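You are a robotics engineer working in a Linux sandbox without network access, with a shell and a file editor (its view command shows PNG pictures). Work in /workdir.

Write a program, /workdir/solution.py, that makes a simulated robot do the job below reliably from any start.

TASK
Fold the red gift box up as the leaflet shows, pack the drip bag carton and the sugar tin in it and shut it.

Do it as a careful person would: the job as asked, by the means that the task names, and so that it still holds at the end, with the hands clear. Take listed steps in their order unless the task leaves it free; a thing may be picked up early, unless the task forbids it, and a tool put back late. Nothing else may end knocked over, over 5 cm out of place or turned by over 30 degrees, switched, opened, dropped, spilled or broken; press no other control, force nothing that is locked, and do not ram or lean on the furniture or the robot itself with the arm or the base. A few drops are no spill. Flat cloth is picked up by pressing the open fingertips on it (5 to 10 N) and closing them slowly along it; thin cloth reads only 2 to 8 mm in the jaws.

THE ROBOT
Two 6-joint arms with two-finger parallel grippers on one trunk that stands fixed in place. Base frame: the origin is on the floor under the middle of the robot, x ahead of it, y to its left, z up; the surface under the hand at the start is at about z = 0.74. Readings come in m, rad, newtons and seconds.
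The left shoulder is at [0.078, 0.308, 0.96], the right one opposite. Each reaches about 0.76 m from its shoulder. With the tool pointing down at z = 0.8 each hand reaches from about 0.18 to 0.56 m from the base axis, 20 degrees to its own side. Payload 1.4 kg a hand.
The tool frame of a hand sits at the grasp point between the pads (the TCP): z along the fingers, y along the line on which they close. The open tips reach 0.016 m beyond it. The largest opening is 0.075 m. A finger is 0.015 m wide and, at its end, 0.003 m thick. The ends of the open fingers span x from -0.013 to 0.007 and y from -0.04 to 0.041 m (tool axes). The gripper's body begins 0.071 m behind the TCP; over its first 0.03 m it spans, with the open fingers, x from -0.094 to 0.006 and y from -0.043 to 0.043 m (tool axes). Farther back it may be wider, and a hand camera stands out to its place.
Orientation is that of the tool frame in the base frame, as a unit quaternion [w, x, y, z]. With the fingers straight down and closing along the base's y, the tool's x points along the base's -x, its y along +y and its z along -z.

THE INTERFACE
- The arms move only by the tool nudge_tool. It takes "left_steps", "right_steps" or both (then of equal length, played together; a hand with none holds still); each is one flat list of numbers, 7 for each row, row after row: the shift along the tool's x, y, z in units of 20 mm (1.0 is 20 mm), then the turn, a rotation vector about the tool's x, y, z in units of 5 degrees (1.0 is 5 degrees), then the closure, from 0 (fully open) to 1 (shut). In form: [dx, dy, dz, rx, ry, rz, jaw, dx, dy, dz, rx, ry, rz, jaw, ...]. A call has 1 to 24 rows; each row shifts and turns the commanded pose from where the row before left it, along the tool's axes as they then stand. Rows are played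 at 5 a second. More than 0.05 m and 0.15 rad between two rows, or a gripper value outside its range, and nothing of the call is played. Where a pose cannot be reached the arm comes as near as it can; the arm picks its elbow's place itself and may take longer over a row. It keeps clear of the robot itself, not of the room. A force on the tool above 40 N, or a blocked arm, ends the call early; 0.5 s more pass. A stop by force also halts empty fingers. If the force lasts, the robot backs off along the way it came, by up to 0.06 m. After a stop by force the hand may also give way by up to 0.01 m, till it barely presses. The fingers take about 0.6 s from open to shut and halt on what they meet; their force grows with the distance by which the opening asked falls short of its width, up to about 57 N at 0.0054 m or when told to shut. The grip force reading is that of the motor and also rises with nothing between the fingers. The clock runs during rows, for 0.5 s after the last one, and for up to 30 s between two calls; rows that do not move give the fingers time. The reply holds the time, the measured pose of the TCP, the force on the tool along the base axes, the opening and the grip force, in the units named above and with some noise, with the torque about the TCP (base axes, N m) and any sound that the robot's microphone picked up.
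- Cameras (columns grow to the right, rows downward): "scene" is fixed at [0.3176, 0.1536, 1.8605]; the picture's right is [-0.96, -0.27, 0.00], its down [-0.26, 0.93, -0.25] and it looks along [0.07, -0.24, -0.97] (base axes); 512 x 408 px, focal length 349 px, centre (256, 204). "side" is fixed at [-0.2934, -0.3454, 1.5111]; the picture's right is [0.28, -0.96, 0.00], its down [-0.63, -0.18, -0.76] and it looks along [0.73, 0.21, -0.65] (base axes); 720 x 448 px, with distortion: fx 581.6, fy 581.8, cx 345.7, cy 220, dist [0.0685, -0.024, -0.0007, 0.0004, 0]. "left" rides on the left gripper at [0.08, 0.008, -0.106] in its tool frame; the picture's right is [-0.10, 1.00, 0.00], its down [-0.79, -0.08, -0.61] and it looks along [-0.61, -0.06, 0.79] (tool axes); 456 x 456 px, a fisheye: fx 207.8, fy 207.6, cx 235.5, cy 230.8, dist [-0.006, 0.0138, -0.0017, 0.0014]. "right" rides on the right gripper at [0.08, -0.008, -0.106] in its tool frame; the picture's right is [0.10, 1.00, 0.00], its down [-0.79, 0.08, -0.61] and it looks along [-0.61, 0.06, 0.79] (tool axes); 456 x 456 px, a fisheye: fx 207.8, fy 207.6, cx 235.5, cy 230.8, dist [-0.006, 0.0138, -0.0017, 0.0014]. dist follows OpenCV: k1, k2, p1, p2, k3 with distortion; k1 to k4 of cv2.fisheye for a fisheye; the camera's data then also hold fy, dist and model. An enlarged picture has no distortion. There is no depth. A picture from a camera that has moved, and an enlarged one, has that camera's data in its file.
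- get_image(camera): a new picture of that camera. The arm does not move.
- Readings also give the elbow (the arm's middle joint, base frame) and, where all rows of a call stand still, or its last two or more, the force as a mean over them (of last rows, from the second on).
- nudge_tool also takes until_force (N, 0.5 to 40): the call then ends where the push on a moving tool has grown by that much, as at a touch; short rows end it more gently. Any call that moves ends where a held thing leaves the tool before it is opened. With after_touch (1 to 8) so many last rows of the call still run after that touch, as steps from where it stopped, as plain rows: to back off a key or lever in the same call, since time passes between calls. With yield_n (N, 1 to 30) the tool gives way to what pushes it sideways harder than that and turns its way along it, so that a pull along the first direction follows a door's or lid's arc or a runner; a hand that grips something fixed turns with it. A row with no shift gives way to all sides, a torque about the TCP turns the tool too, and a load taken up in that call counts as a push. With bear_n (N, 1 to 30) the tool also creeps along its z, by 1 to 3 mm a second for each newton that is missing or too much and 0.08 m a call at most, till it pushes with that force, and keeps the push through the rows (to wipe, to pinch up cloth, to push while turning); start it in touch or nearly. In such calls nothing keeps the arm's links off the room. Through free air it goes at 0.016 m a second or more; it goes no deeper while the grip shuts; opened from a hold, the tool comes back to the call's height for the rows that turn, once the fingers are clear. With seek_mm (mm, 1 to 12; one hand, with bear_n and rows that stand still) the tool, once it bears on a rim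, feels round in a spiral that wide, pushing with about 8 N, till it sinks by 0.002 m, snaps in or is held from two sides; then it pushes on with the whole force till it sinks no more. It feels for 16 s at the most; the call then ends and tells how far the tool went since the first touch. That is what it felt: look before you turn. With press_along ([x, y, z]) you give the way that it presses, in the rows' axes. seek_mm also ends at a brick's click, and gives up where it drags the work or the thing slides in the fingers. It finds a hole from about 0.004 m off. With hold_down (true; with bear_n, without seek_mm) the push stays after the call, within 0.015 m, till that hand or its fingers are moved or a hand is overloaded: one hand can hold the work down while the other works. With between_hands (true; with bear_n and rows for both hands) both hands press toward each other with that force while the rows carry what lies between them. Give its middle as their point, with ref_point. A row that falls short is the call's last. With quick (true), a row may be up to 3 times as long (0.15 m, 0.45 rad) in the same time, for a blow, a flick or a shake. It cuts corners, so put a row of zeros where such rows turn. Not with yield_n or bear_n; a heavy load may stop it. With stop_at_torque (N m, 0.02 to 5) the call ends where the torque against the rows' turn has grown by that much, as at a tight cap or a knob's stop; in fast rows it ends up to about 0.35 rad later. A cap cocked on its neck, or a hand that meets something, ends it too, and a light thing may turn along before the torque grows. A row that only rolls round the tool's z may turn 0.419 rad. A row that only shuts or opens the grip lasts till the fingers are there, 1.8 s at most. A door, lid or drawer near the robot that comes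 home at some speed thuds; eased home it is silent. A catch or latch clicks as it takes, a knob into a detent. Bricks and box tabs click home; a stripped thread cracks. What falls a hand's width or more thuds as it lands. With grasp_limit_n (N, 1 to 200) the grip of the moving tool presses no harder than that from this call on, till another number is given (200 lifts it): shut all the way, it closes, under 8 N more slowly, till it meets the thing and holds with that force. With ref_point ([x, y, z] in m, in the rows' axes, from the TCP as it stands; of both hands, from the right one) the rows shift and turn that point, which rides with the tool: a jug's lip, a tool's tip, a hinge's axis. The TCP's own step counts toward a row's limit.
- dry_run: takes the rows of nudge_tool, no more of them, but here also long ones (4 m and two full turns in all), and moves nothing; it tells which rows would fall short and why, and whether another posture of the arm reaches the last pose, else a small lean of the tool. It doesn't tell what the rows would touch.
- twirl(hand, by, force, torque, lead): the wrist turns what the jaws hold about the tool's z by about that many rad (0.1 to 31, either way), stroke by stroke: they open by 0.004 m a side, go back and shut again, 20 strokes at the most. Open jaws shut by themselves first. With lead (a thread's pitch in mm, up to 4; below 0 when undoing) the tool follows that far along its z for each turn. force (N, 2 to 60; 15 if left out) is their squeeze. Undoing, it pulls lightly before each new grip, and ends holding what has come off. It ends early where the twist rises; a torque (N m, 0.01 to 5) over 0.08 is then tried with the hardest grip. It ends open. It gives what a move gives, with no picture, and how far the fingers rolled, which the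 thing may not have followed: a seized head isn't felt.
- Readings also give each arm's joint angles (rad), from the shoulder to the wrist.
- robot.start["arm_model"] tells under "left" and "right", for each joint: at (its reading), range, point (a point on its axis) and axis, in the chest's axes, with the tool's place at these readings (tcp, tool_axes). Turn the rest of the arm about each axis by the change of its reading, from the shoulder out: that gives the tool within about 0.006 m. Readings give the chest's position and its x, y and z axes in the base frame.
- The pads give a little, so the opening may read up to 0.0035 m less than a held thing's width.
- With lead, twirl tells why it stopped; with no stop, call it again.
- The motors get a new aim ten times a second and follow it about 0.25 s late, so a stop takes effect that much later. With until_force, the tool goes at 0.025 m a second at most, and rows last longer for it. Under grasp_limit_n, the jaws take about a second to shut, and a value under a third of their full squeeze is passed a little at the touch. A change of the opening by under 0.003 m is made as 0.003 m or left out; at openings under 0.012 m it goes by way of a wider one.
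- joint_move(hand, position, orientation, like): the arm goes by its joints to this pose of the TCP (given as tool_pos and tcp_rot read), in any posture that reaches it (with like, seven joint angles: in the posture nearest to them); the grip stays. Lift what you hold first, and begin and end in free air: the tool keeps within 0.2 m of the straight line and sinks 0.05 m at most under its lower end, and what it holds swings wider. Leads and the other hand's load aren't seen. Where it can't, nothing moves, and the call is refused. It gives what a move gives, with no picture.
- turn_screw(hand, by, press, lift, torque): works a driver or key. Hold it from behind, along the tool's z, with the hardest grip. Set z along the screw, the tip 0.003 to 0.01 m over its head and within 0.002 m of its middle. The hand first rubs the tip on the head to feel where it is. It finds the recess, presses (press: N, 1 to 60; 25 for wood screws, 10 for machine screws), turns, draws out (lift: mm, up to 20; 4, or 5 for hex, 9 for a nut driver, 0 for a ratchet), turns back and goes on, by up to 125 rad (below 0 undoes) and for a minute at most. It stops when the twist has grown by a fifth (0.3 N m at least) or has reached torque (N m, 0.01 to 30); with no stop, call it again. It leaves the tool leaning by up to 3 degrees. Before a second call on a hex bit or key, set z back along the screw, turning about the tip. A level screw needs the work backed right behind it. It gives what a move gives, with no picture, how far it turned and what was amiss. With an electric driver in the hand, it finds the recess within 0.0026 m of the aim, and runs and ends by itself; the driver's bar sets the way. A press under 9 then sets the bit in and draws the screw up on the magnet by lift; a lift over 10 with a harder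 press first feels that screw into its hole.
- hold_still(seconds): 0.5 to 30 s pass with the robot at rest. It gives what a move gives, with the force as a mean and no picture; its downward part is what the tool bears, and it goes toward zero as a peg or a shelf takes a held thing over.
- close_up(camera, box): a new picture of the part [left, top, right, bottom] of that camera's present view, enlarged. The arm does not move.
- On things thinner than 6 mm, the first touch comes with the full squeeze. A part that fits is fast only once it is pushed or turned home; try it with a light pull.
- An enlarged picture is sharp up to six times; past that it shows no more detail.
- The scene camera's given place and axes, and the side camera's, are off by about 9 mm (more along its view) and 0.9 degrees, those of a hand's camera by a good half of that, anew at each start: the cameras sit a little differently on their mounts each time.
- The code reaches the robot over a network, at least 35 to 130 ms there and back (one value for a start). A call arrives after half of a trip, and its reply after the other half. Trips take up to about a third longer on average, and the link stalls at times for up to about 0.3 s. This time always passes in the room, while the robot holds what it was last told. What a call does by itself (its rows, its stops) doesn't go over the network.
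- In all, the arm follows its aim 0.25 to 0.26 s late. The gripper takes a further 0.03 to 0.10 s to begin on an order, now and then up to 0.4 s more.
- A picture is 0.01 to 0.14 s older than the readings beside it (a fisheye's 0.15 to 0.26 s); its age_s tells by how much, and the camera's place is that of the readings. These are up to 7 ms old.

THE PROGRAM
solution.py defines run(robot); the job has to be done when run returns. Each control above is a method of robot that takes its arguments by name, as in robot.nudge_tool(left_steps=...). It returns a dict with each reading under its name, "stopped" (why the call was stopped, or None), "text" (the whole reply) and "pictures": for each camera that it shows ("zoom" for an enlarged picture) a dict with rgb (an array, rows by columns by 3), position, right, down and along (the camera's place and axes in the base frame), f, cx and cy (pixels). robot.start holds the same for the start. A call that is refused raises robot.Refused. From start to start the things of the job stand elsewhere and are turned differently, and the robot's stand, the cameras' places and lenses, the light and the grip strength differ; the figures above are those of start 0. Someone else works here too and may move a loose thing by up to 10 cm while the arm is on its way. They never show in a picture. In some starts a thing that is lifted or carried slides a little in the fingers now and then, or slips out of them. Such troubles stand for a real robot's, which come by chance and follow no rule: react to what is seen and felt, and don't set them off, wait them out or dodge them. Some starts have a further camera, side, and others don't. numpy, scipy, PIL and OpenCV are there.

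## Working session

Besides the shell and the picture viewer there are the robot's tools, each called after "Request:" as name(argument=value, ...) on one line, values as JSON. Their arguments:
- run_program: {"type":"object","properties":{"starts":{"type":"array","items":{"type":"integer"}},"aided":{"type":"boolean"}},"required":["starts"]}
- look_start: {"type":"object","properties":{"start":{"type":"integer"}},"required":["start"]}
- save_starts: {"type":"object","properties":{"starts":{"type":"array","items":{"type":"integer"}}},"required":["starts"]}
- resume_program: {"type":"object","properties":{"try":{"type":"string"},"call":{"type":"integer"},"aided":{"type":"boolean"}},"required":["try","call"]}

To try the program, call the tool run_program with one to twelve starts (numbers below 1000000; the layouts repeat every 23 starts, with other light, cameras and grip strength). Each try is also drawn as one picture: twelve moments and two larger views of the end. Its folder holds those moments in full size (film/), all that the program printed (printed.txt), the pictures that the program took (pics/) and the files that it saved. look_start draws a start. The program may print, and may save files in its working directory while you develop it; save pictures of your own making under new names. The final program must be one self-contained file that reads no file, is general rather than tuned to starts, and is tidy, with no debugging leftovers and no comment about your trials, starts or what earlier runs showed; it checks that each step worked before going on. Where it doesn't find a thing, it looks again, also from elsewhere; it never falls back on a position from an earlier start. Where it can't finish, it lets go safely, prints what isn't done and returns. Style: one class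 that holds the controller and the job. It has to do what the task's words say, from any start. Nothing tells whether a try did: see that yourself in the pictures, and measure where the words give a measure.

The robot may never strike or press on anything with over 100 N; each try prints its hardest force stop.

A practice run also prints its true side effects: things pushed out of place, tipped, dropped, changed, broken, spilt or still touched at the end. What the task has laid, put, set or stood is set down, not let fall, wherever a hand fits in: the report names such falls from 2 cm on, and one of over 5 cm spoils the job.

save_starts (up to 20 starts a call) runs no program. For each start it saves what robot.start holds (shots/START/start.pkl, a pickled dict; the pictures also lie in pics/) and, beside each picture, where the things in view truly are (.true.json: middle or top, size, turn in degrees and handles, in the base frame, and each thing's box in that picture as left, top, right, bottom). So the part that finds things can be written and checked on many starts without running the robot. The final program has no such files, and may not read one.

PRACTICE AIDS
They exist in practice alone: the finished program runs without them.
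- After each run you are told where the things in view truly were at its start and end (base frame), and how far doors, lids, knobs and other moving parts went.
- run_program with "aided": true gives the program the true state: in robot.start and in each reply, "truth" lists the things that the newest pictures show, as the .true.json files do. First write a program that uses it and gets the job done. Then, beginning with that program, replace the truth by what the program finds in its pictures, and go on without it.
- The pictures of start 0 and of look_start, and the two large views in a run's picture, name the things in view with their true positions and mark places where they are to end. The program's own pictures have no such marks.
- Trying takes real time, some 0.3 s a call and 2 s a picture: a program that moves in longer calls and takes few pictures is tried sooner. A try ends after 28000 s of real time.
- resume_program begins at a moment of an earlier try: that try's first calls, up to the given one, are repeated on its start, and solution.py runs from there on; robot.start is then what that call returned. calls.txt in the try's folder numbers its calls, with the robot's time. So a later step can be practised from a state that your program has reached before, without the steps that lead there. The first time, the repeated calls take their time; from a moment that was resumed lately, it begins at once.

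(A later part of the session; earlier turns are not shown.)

```bash
cd /workdir && ls && wc -l src/*.py dev.py && cat mk
```

```text
L
__pycache__
body.py
calfit.pkl
dev.py
geo.py
kin.py
m0.png
m1.png
m2.png
mk
mont.py
old
pics
rect.png
runs
shots
solution.py
src
start0
state.pkl
t.py
   77 src/a_base.py
   79 src/b_arm.py
   85 src/c_box.py
  169 src/d_see.py
  161 src/e_move.py
  112 src/f_look.py
   48 src/g_drag.py
   82 src/h_walls.py
   73 dev.py
  886 total
#!/bin/bash
# ./mk -> final solution; ./mk - <<E (dev main) -> dev solution
cd /workdir
if [ -z "$1" ]; then cat src/*.py > solution.py; else cat src/*.py dev.py > solution.py; cat "$1" >> solution.py; fi
python -m py_compile solution.py
```

```bash
cd /workdir && cat src/a_base.py src/b_arm.py src/c_box.py
```

```text
"""Folds a roll-end gift box from its flat blank, packs two things in it and shuts it.

Lengths are in mm, forces in N and angles in degrees; only joint angles are in rad.
The box frame lies in the middle of the box's floor: X to its right, Y toward the lid, Z up.
"""
from types import SimpleNamespace

import cv2
import numpy as np
from scipy.optimize import least_squares
from scipy.spatial.transform import Rotation

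UP = np.array([0., 0., 1.])
NONE = np.zeros(3)


# ---------------------------------------------------------------- geometry

def rot(vector):
    return cv2.Rodrigues(np.asarray(vector, float))[0]


def rotvec(matrix):
    return cv2.Rodrigues(matrix)[0].ravel()


def rx(degrees):
    return rot([np.radians(degrees), 0, 0])


def ry(degrees):
    return rot([0, np.radians(degrees), 0])


def rz(degrees):
    return rot([0, 0, np.radians(degrees)])


def cos(degrees):
    return np.cos(np.radians(degrees))


def sin(degrees):
    return np.sin(np.radians(degrees))


def wrap(degrees, period=360):
    return (degrees + period / 2) % period - period / 2


def azimuth(vector):
    return np.degrees(np.arctan2(vector[1], vector[0]))


def norm(vector):
    return np.linalg.norm(vector, axis=-1)


def unit(vector):
    return vector / (norm(vector)[..., None] + 1e-12)


def dot(a, b):
    return (a * b).sum(-1)


def cross(a, b):
    return a[..., [1, 2, 0]] * b[..., [2, 0, 1]] - a[..., [2, 0, 1]] * b[..., [1, 2, 0]]


def from_axes(*axes):
    return Rotation.from_matrix(np.array(axes).T).as_matrix()


def tool(camera, toward=0., lean=0.):
    """Fingers down, with the hand's camera at one azimuth and the hand leaning toward another."""
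    return rz(toward) @ ry(lean) @ rz(camera + 180 - toward) @ np.diag([-1., 1., -1.])


# ---------------------------------------------------------------- arms

TIP = np.array([0., 0., 16.])
WIDE = 75.
JOINTS = [0, 1, 3, 4, 5, 6]
STIFFNESS = np.array([80e3, 80e3, 80e3, 10e3, 10e3, 10e3])      # N mm per rad
FRICTION = np.array([.004, .007, .007, .006, .005, .005])        # rad by which a joint trails
FLEX = np.radians([.04, .04, .04, .2, .2, .2]) / 1000            # rad per N mm, past the motor
PLAY = np.radians(.12)
LINK_WEIGHTS = np.array([14.7, 9.8, 4.4, 3.9, 7.4])
# Spread of what is calibrated: joint zeros, tilt and shift of the stand, turn and shift of the camera.
ERROR_SPREAD = np.r_[np.radians([.7, 1, 1, 2, 2, 2, .5, 1.5]), 5, 4, 3, np.radians([.5, .5, .5]), 6, 6, 6]


def chain(arm, q):
    """The fingertips' pose and the joints' places and axes, by the maker's model."""
    R, t = np.eye(3), NONE
    points, axes = np.zeros((6, 3)), np.zeros((6, 3))
    for i in range(6):
        points[i], axes[i] = R @ arm.points[i] + t, R @ arm.axes[i]
        R = R @ rot(arm.axes[i] * (q[i] - arm.zero[i]))
        t = points[i] - R @ arm.points[i]
    return R @ arm.tip + t, R @ arm.turn, points, axes


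def solve(arm, p, R, q=None):
    """Link angles that bring the fingertips to a pose, and by how much they miss it."""
    tilt = rot([*arm.errors[6:8], 0])
    p, R = arm.points[0] + tilt.T @ (p - arm.points[0] - arm.errors[8:11]), tilt.T @ R
    low, high = arm.low + arm.errors[:6] + .03, arm.high + arm.errors[:6] - .03
    if q is None:
        q = np.array([np.radians(azimuth(p - arm.points[0])) * arm.axes[0, 2], .7, 1.3, 1.1, 1.57, 0.])
        _, now, _, axes = chain(arm, q)
        q[5] = np.clip(rotvec(R @ now.T) @ axes[5], low[5], high[5])
    for _ in range(30):
        at, now, points, axes = chain(arm, q)
        miss = np.r_[p - at, 200 * rotvec(R @ now.T)]
        if norm(miss) < .05:
            break
        J = np.r_[cross(axes, at - points).T, 200 * axes.T]
        step = np.linalg.solve(J.T @ J + 10 * np.eye(6), J.T @ miss)
        q = np.clip(q + step * min(1, .4 / abs(step).max()), low, high)
    return q, norm(miss)


def levers(arm, q):
    p, _, points, axes = chain(arm, q)
    return cross(axes, p - points)


def slack(arm, q, lag, force=NONE):
    """How far the links stand off their motors, by weight, play and the fingertips' push."""
    p, R, points, axes = chain(arm, q)
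    centres = np.array([points[1:3].mean(0), points[2:4].mean(0), points[4], points[5], p + R @ [-30, 0, -116]])
    torque = np.triu(cross(centres[None] - points[:, None], axes[:, None])[..., 2], -1) @ LINK_WEIGHTS
    torque -= cross(axes, p - points) @ force
    return FLEX * torque + PLAY * np.tanh(torque / 100 - 1.5 * lag / FRICTION * (np.arange(6) == 0))


def true_pose(arm, q, errors):
    p, R = chain(arm, q + errors[:6])[:2]
    tilt = rot([*errors[6:8], 0])
    return arm.points[0] + errors[8:11] + tilt @ (p - arm.points[0]), tilt @ R


def camera_pose(arm, q, errors):
    p, R = true_pose(arm, q, errors)
    return p + R @ (arm.camera[0] + errors[14:17]), R @ rot(errors[11:14]) @ arm.camera[1]


def finger_points(opening, sides):
    """Points on the edges of the fingers, from between their tips, in the tool's axes."""
    z = -np.arange(0., 75, 2)
    heel = np.interp(-z, [0, 61, 74], [-6, -56, -90])
    thickness = np.interp(-z, [0, 28, 74], [2.5, 7, 23])
    return np.concatenate([np.c_[x + 0 * z, side * (opening / 2 + y + 0 * z), z]
                           for side in sides for x in (6, heel) for y in (0, thickness)])


# ---------------------------------------------------------------- the box

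def lay_out_blank():
    """For each panel: its parent, the point of its crease nearest the middle, and its outline."""
    def mirrored(half):
        return half + [(-x, y) for x, y in half[::-1]]

    ear = [(90, 57.2), (136, 57.2), (140, 61.2), (140, 95), (115, 109), (90, 111)]
    wing = [(82.3, 116), (90, 117), (99, 121), (107, 127), (115, 135), (124, 147), (131.8, 160), (131.8, 193.5),
            (82.3, 211)]
    panels = {
        'floor': (None, (0, 0), mirrored([(93.2, -54), (93.2, 54)])),
        'front': ('floor', (0, -54), mirrored([(90.4, -54), (90.4, -112.6), (11, -112.6), (9, -106), (3.5, -102)])),
        'back': ('floor', (0, 54), mirrored([(90.4, 54), (90.4, 113)])),
        'lid': ('back', (0, 113), mirrored([(82.4, 113), (82.4, 217.7)])),
        'tuck': ('lid', (0, 217.7), mirrored([(77.3, 217.7), (77.3, 248), (75.7, 256.3), (71, 263.3), (64, 268),
                                              (56, 269.6)]))}
    for sign, side in ((-1, 'left'), (1, 'right')):
        for name, parent, crease, outline in (
                ('front ear', 'front', 90, [(x, -y) for x, y in ear]),
                ('back ear', 'back', 90, ear),
                ('wing', 'lid', 82.3, wing),
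                ('outer', 'floor', 93.2, [(93.2, -55), (152.6, -55.2), (152.6, 55.2), (93.2, 55)]),
                ('top', f'{side} outer', 152.3, [(152.3, -51.2), (159, -51), (159, 51), (152.3, 51.2)]),
                ('inner', f'{side} top', 159, [(159, -51), (216.2, -48.2), (216.2, 48.2), (159, 51)])):
            panels[f'{side} {name}'] = (parent, (sign * crease, 0), [(sign * x, y) for x, y in outline])
    return {name: make_panel(*panel) for name, panel in panels.items()}


def make_panel(parent, crease, outline):
    crease, outline = np.array([*crease, 0.]), np.array(outline, np.float32)
    return SimpleNamespace(parent=parent, crease=crease, out=unit(crease), outline=outline,
                           length=(outline @ unit(crease)[:2]).max() - norm(crease))


def sample_outline(outline, spacing=4):
    """Points along a polygon and the outward normal at each."""
    points, normals = [], []
    sense = np.sign(cv2.contourArea(outline, True))
    for a, b in zip(outline, np.roll(outline, -1, 0)):
        count = max(1, int(norm(b - a) / spacing))
        for i in range(count):
            points.append([*(a + (b - a) * (i + .5) / count), 0])
            normals.append(sense * unit(np.array([b[1] - a[1], a[0] - b[0], 0.])))
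    return np.array(points), np.array(normals)


def carries(upper, name):
    return name is not None and (name == upper or carries(upper, PANELS[name].parent))


HALF = 1.5      # half the card's thickness
PANELS = lay_out_blank()
RIMS = {name: sample_outline(panel.outline) for name, panel in PANELS.items()}
OWNER = np.concatenate([[i] * len(RIMS[name][0]) for i, name in enumerate(PANELS)])
CARRIED = {upper: np.array([carries(upper, name) for name in PANELS])[OWNER] for upper in PANELS}


def frames(box):
    """For each panel, the turn and shift that take it from the flat blank to where it is."""
    placed = {'floor': (rz(box['yaw']), np.array([box['x'], box['y'], box['z']]))}
    for name, panel in list(PANELS.items())[1:]:
        R, t = placed[panel.parent]
        folded = R @ rot(cross(panel.out, UP) * np.radians(box[name]))
        placed[name] = folded, t + (R - folded) @ panel.crease
    return placed


def rims(placed):
    """Points along the edges of all panels, with the outward and the face normal at each."""
    parts = [(RIMS[name][0] @ R.T + t, RIMS[name][1] @ R.T, np.tile(R[:, 2], (len(RIMS[name][0]), 1)))
             for name, (R, t) in placed.items()]
    return [np.concatenate(part) for part in zip(*parts)]


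def motion(placed, key, points, index):
    """How these rim points move for a unit change in one figure of the box."""
    if key in ('x', 'y', 'z'):
        return np.tile(np.eye(3)['xyz'.index(key)], (len(points), 1))
    if key == 'yaw':
        return np.radians(cross(UP, points - placed['floor'][1]))
    (R, t), panel = placed[key], PANELS[key]
    return np.radians(cross(R @ cross(panel.out, UP), points - R @ panel.crease - t)) * CARRIED[key][index, None]
```

```bash
cd /workdir && cat src/d_see.py src/e_move.py
```

```text
# ---------------------------------------------------------------- pictures

def redness(colours):
    return (colours[..., 0] - colours[..., 1]) / (colours[..., 0] + 10)


def is_warm(colours):
    return colours[..., 0] - colours[..., 2] > .2 * colours[..., 0] + 8


def make_view(picture):
    image = cv2.GaussianBlur(np.asarray(picture['rgb'], np.float32), (0, 0), .7)
    warm = redness(image[is_warm(image)])
    card, table = warm[warm > .41], warm[warm <= .41]
    return SimpleNamespace(
        image=image, p=np.array(picture['position']) * 1000,
        R=from_axes(picture['right'], picture['down'], picture['along']),
        focus=np.array([picture['f'], picture.get('fy', picture['f'])]),
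        centre=np.array([picture['cx'], picture['cy']]) - .5,
        fisheye=np.r_[np.array(picture['dist'])[::-1], 1] if picture.get('model') == 'fisheye' else None,
        limit=(np.median(card) + np.median(table)) / 2 if min(len(card), len(table)) > 200 else .41)


def through_lens(view, local):
    if view.fisheye is None:
        return local[..., :2] / np.maximum(local[..., 2:], 1) * view.focus + view.centre
    radius = norm(local[..., :2]) + 1e-9
    angle = np.arctan2(radius, local[..., 2])
    return local[..., :2] * (angle * np.polyval(view.fisheye, angle ** 2) / radius)[..., None] * view.focus + view.centre


def project(view, points):
    return through_lens(view, (points - view.p) @ view.R)


def pick(image, pixels):
    pixels = np.clip(pixels, -9, 9999).astype(np.float32)
    return cv2.remap(image, pixels[..., 0], pixels[..., 1], cv2.INTER_LINEAR)


def silhouette(view, points, faces):
    mask = np.zeros(view.image.shape[:2], np.uint8)
    for side in (-HALF, 0, HALF):
        pixels = np.round(np.clip(project(view, points + side * faces), -999, 1999) * 8).astype(np.int32)
        for outline in np.split(pixels, np.nonzero(np.diff(OWNER))[0] + 1):
            cv2.fillPoly(mask, [outline], 1, shift=3)
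    return mask


def find_outline(view, placed, reach):
    """Where the card's outline lies in a view, within so many pixels of where the model has it.

    Gives the rim points found, how many pixels each lies farther out, and the pixels for each mm moved.
    """
    points, outward, faces = rims(placed)
    mask = silhouette(view, points, faces)
    pixels = project(view, points)
    slopes = np.stack([project(view, points + step) - pixels for step in np.eye(3) / 10], -1) * 10
    normals = unit(dot(slopes, cross(outward, faces)[:, None]))[:, ::-1] * [1, -1]
    normals *= np.sign(dot(dot(slopes, outward[:, None]), normals))[:, None]
    gains = (slopes * normals[..., None]).sum(1)
    points = points + HALF * np.sign(dot(gains, faces))[:, None] * faces
    pixels = project(view, points)
    index = np.nonzero(~pick(mask, pixels[:, None] + normals[:, None] * np.arange(2, 6)[:, None]).any(1))[0]
    if not len(index):
        return index, points[index], np.zeros(0), gains[index]

    steps = np.arange(-reach - 4, reach + 4.1, .5)
    colours = pick(view.image, pixels[index, None] + normals[index, None] * steps[:, None])
    red = redness(colours)
    ground = (red < view.limit) & (is_warm(colours) | (colours[..., 0] > 120))
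    mean = np.full((1, 8), 1 / 8, np.float32)
    within = cv2.filter2D(np.clip((red - view.limit) / .08, -1, 1).astype(np.float32), -1, mean, anchor=(7, 0))
    beyond = cv2.filter2D(ground.astype(np.float32) * 2 - 1, -1, mean, anchor=(0, 0))
    best = (within + beyond - .4 * abs(steps) / (reach + 1))[:, 8:-8].argmax(1) + 8
    rows = np.arange(len(index))
    across = colours[rows[:, None], best[:, None] + np.arange(-7, 8)]
    across = across - across[:, -2:].mean(1, keepdims=True)
    card = across[:, :2].mean(1, keepdims=True)
    share = np.clip(dot(across, card) / (dot(card, card) + 1e-6), 0, 1)
    good = (within[rows, best] > .5) & (beyond[rows, best] > .5)
    index = index[good]
    return index, points[index], (steps[best] + (share.sum(1) - 7.5) / 2)[good], gains[index]


def fit_box(box, spread, views, reaches=(12, 8, 5, 3, 2)):
    """Fits the figures named in spread, and the cameras within their own spread, to the card's outline.

    Gives the box and the doubt left in each figure. The views are corrected in place.
    """
    box, keys = dict(box), list(spread)
    prior = np.concatenate([[spread[key] for key in keys]] + [view.spread for view in views]) ** -2.
    total = np.zeros(len(prior))
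    for reach in reaches:
        placed, rows, misses = frames(box), [], []
        for n, view in enumerate(views):
            index, points, miss, gains = find_outline(view, placed, reach)
            row = np.zeros((len(index), len(prior)))
            for i, key in enumerate(keys):
                row[:, i] = dot(gains, motion(placed, key, points, index))
            row[:, len(keys) + 6 * n:][:, :6] = -np.c_[gains, cross(points - view.p, gains)]
            view.support = (abs(miss) < 1).sum()
            rows.append(row)
            misses.append(miss)
        J, miss = np.concatenate(rows), np.concatenate(misses)
        step = np.zeros(len(prior))
        for scale in np.geomspace(reach, reach / 4, 5):
            weights = 1 / (1 + ((miss - J @ step) / scale) ** 2) ** 2 / (1 + 2 * scale) ** 2
            information = (J.T * weights) @ J + np.diag(prior)
            step = np.linalg.solve(information, J.T @ (weights * miss) - prior * total)
        total += step
        for key, change in zip(keys, step):
            box[key] += change
        for view, change in zip(views, step[len(keys):].reshape(-1, 6)):
            view.p, view.R = view.p + change[:3], rot(change[3:]) @ view.R
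    return box, np.linalg.inv(information)


def camera_spread(shift, turn):
    return np.repeat([shift, np.radians(turn)], 3)


def table_grid(z, cell):
    x, y = np.meshgrid(np.arange(0., 960, cell), np.arange(-680., 680, cell))
    return np.stack([x, y, np.full_like(x, z)], -1)


def search_blank(view, z, cell=4):
    """The place and turn of the flat blank that fit a view best, and how well, from 0 to 1."""
    grid = table_grid(z, cell)
    colours = pick(view.image, project(view, grid))
    evidence = np.where(redness(colours) > view.limit, 1, -1. * is_warm(colours)).astype(np.float32)
    best, size = (0, 0, 0, 0), 320 // cell
    for yaw in range(-180, 180, 3):
        shape = np.zeros((2 * size + 1,) * 2, np.float32)
        for panel in PANELS.values():
            cv2.fillPoly(shape, [np.round(panel.outline @ rz(yaw)[:2, :2].T / cell + size).astype(np.int32)], 1)
        kernel = 2 * shape - cv2.dilate(shape, np.ones((9, 9)))
        _, score, _, (i, j) = cv2.minMaxLoc(cv2.filter2D(evidence, -1, kernel, borderType=cv2.BORDER_CONSTANT))
        best = max(best, (score / abs(kernel).sum(), *grid[j, i, :2], yaw))
    return best


def finger_ends(opening):
    return np.array([[5.8, side * (opening / 2 + 1.7), -1.5] for side in (-1, 1)])


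def find_finger_ends(view, camera, opening):
    """The pixels at which the two open fingers end, in an enlarged picture of the hand's own camera."""
    warmth = view.image[..., 0] - view.image[..., 2]
    dark = (warmth < np.maximum(.5 * cv2.dilate(warmth, np.ones((31, 31))), 15)).astype(np.float32)
    found = []
    for side, end in zip((-1, 1), finger_ends(opening)):
        corners = end + [[0, 0, 0], [0, 4 * side, -20], [0, -1.7 * side, -20], [-25, -1.7 * side, -20]]
        pixels = through_lens(view, (corners - camera[0]) @ camera[1])
        shape = np.zeros((61, 61), np.float32)
        cv2.fillConvexPoly(shape, cv2.convexHull((pixels - pixels[0] + 30).astype(np.int32)), 1)
        score = cv2.filter2D(dark, -1, shape / shape.sum() - (1 - shape) / (1 - shape).sum() * 2)
        rows, columns = np.indices(score.shape)
        score[np.hypot(columns - pixels[0, 0], rows - pixels[0, 1]) > .17 * view.focus[0]] = -1
        _, best, _, (u, v) = cv2.minMaxLoc(score)
        near = (dark > 0) & (abs(columns - u) < 12) & (abs(rows - v) < 15)
        if best < .45 or not near.any():
            return None
        top = rows[near].min()
        found.append([columns[near & (rows < top + 4)].mean(), top - .5])
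    return np.array(found)


class Trouble(Exception):
    """The job cannot go on."""


def way(p=None, R=None, opening=None, force=NONE, step=30., rest=0):
    """A waypoint of the fingertips: the force they are to exert there, the mm a row, and rows of rest after it."""
    return SimpleNamespace(p=p, R=R, opening=opening, force=np.asarray(force, float), step=step, rest=rest)


class GiftPacker:
    def __init__(self, robot):
        self.robot = robot
        self.reading = robot.start
        self.left, self.right = self.arms = [self.make_arm('left', 1), self.make_arm('right', -1)]
        self.scene = make_view(robot.start['pictures']['scene'])
        self.scene_errors = np.zeros(6)
        self.box = dict(dict.fromkeys(PANELS, 0.), z=741.5)
        self.sessions = []
        self.grip_limit = None

    def make_arm(self, name, sign):
        start = self.robot.start
        model, chest = start['arm_model'][name], np.array(start['chest position'])
        turn = from_axes(*model['tool_axes'])
        low, high = np.array(model['range'])[JOINTS].T
        arm = SimpleNamespace(
            name=name, sign=sign, zero=np.array(model['at'])[JOINTS], low=low, high=high, turn=turn,
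            points=(np.array(model['point'])[JOINTS] + chest) * 1000, axes=unit(np.array(model['axis'])[JOINTS]),
            tip=(np.array(model['tcp']) + chest) * 1000 + turn @ TIP, errors=np.zeros(len(ERROR_SPREAD)),
            opening=WIDE, sightings=[])
        self.adopt_reading(arm)
        tcp, R = arm.aim
        view = make_view(start['pictures'][name])
        arm.camera, arm.view = (R.T @ (view.p - tcp) - TIP, R.T @ view.R), view
        return arm

    # ------------------------------------------------------------ moving

    def other(self, arm):
        return self.right if arm is self.left else self.left

    def joints(self, arm):
        return np.array(self.reading[f'{arm.name}_joint angles'])[JOINTS]

    def gap(self, arm):
        return self.reading[f'{arm.name}_opening'] * 1000

    def adopt_reading(self, arm):
        """Takes the pose that is read as the one commanded, as it is at the start and after a stop."""
        R = Rotation.from_quat(np.roll(self.reading[f'{arm.name}_tcp_rot'], -1)).as_matrix()
        arm.aim = np.array(self.reading[f'{arm.name}_tool_pos']) * 1000, R
        arm.order, arm.lag, arm.force = self.joints(arm), np.zeros(6), NONE
        arm.q = arm.order + arm.errors[:6]
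        arm.p, arm.R = true_pose(arm, arm.order, arm.errors)

    def push(self, arm):
        """The force that the fingertips exert, from how far the soft joints are held off their orders."""
        q = self.joints(arm)
        A = levers(arm, q) / (STIFFNESS * FRICTION)[:, None]
        return np.linalg.lstsq(A, (arm.order - arm.lag - q) / FRICTION, rcond=None)[0]

    def links(self, arm, force=NONE):
        q = self.joints(arm)
        return q + slack(arm, q, arm.lag, force)

    def felt(self, arm):
        """Where the fingertips truly are."""
        return true_pose(arm, self.links(arm, self.push(arm)), arm.errors)[0]

    def plan(self, arm, point):
        """The rows for one waypoint. Turns are made joint by joint, so that the wrist stays within its range."""
        p0, R0, q0, force0, opening0 = arm.p, arm.R, arm.q, arm.force, arm.opening
        p1 = p0 if point.p is None else np.asarray(point.p, float)
        R1 = R0 if point.R is None else point.R
        opening1 = opening0 if point.opening is None else point.opening
        turn = rotvec(R1 @ R0.T)
        far = norm(turn) > .8
        q1 = solve(arm, p1, R1)[0] if far else q0
        sweep = abs(q1 - q0).sum() if far else norm(turn)
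        count = int(max(norm(p1 - p0) / point.step, sweep / min(.12, point.step / 100),
                        norm(point.force - force0) * 3 / point.step)) + 1
        rows = []
        for share in np.arange(1, count + 1) / count:
            if far and share < 1:
                R = true_pose(arm, q0 + share * (q1 - q0) - arm.errors[:6], arm.errors)[1]
            else:
                R = rot(turn * share) @ R0
            arm.p, arm.R, arm.force = p0 + share * (p1 - p0), R, force0 + share * (point.force - force0)
            arm.opening = opening0 + share * (opening1 - opening0)
            rows += self.order(arm)
        return rows + [[0.] * 6 + rows[-1][6:]] * point.rest

    def order(self, arm):
        """Rows to the arm's new target, which is set off by what its force and the joints' friction will take."""
        q = solve(arm, arm.p, arm.R, arm.q)[0]
        arm.lag, arm.q = np.clip(arm.lag + 2 * (q - arm.q), -FRICTION, FRICTION), q
        motors = q - arm.errors[:6] - slack(arm, q, arm.lag, arm.force)
        arm.order = np.clip(motors + arm.lag + levers(arm, q) @ arm.force / STIFFNESS, arm.low, arm.high)
        tip, R1 = chain(arm, arm.order)[:2]
        (p0, R0), p1 = arm.aim, tip - R1 @ TIP
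        arm.aim, turn = (p1, R1), rotvec(R0.T @ R1)
        count = int(max(norm(p1 - p0) / 48, norm(turn) / .145)) + 1
        closure = np.clip(1 - arm.opening / WIDE, 0, 1)
        return [[*(p1 - p0) @ R0 @ rot(turn * i / count) / count / 20, *np.degrees(turn) / count / 5, closure]
                for i in range(count)]

    def play(self, plans, grip):
        length = max(len(rows) for _, rows in plans)
        for _, rows in plans:
            rows += [[0.] * 6 + rows[-1][6:]] * (length - len(rows))
        for first in range(0, length, 24):
            call = {f'{arm.name}_steps': np.ravel(rows[first:first + 24]).tolist() for arm, rows in plans}
            if grip:
                call['grasp_limit_n'] = grip
            self.reading = self.robot.nudge_tool(**call)
            if self.reading['stopped']:
                for arm, _ in plans:
                    self.adopt_reading(arm)
                return False
        return True

    def move(self, arm, *points, grip=None):
        """Moves one hand through waypoints; tells whether it went without a stop."""
        return self.play([(arm, [row for point in points for row in self.plan(arm, point)])], grip)

    def move_both(self, *pairs):
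        """Moves the hands in step through pairs of waypoints, the left hand's first."""
        plans = [(arm, []) for arm in self.arms]
        for pair in pairs:
            for (arm, rows), point in zip(plans, pair):
                rows += self.plan(arm, point)
            length = max(len(rows) for _, rows in plans)
            for _, rows in plans:
                rows += [[0.] * 6 + rows[-1][6:]] * (length - len(rows))
        return self.play(plans, None)

    def rise(self, arm, height):
        """Waypoints that draw a hand back along its fingers, then up to this height over the table."""
        top = self.box['z'] + height
        back = arm.p - arm.R[:, 2] * np.clip(top - arm.p[2], 0, 40)
        return [way(step=15), way(back, step=20), way([*back[:2], max(top, back[2])])]

    def over(self, arm, p, R, opening, height):
        """Waypoints to above a place, crossing at this height over the table."""
        return self.rise(arm, height) + [way([*p[:2], max(p[2], self.box['z'] + height)], R, opening, step=40)]

    def park(self, *arms, height=120):
        for arm in arms:
            place = np.array([270, 450 * arm.sign, 1000.])
            if norm(arm.p - place) > 1:
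                self.move(arm, *self.over(arm, place, tool(180), WIDE, height))

    def at(self, x, y, z=0., box=None):
        """A point of the box frame in the base frame."""
        box = box or self.box
        return rz(box['yaw']) @ [x, y, z] + [box['x'], box['y'], box['z']]

    def along(self, x, y, z=0.):
        return rz(self.box['yaw']) @ [x, y, z]
```

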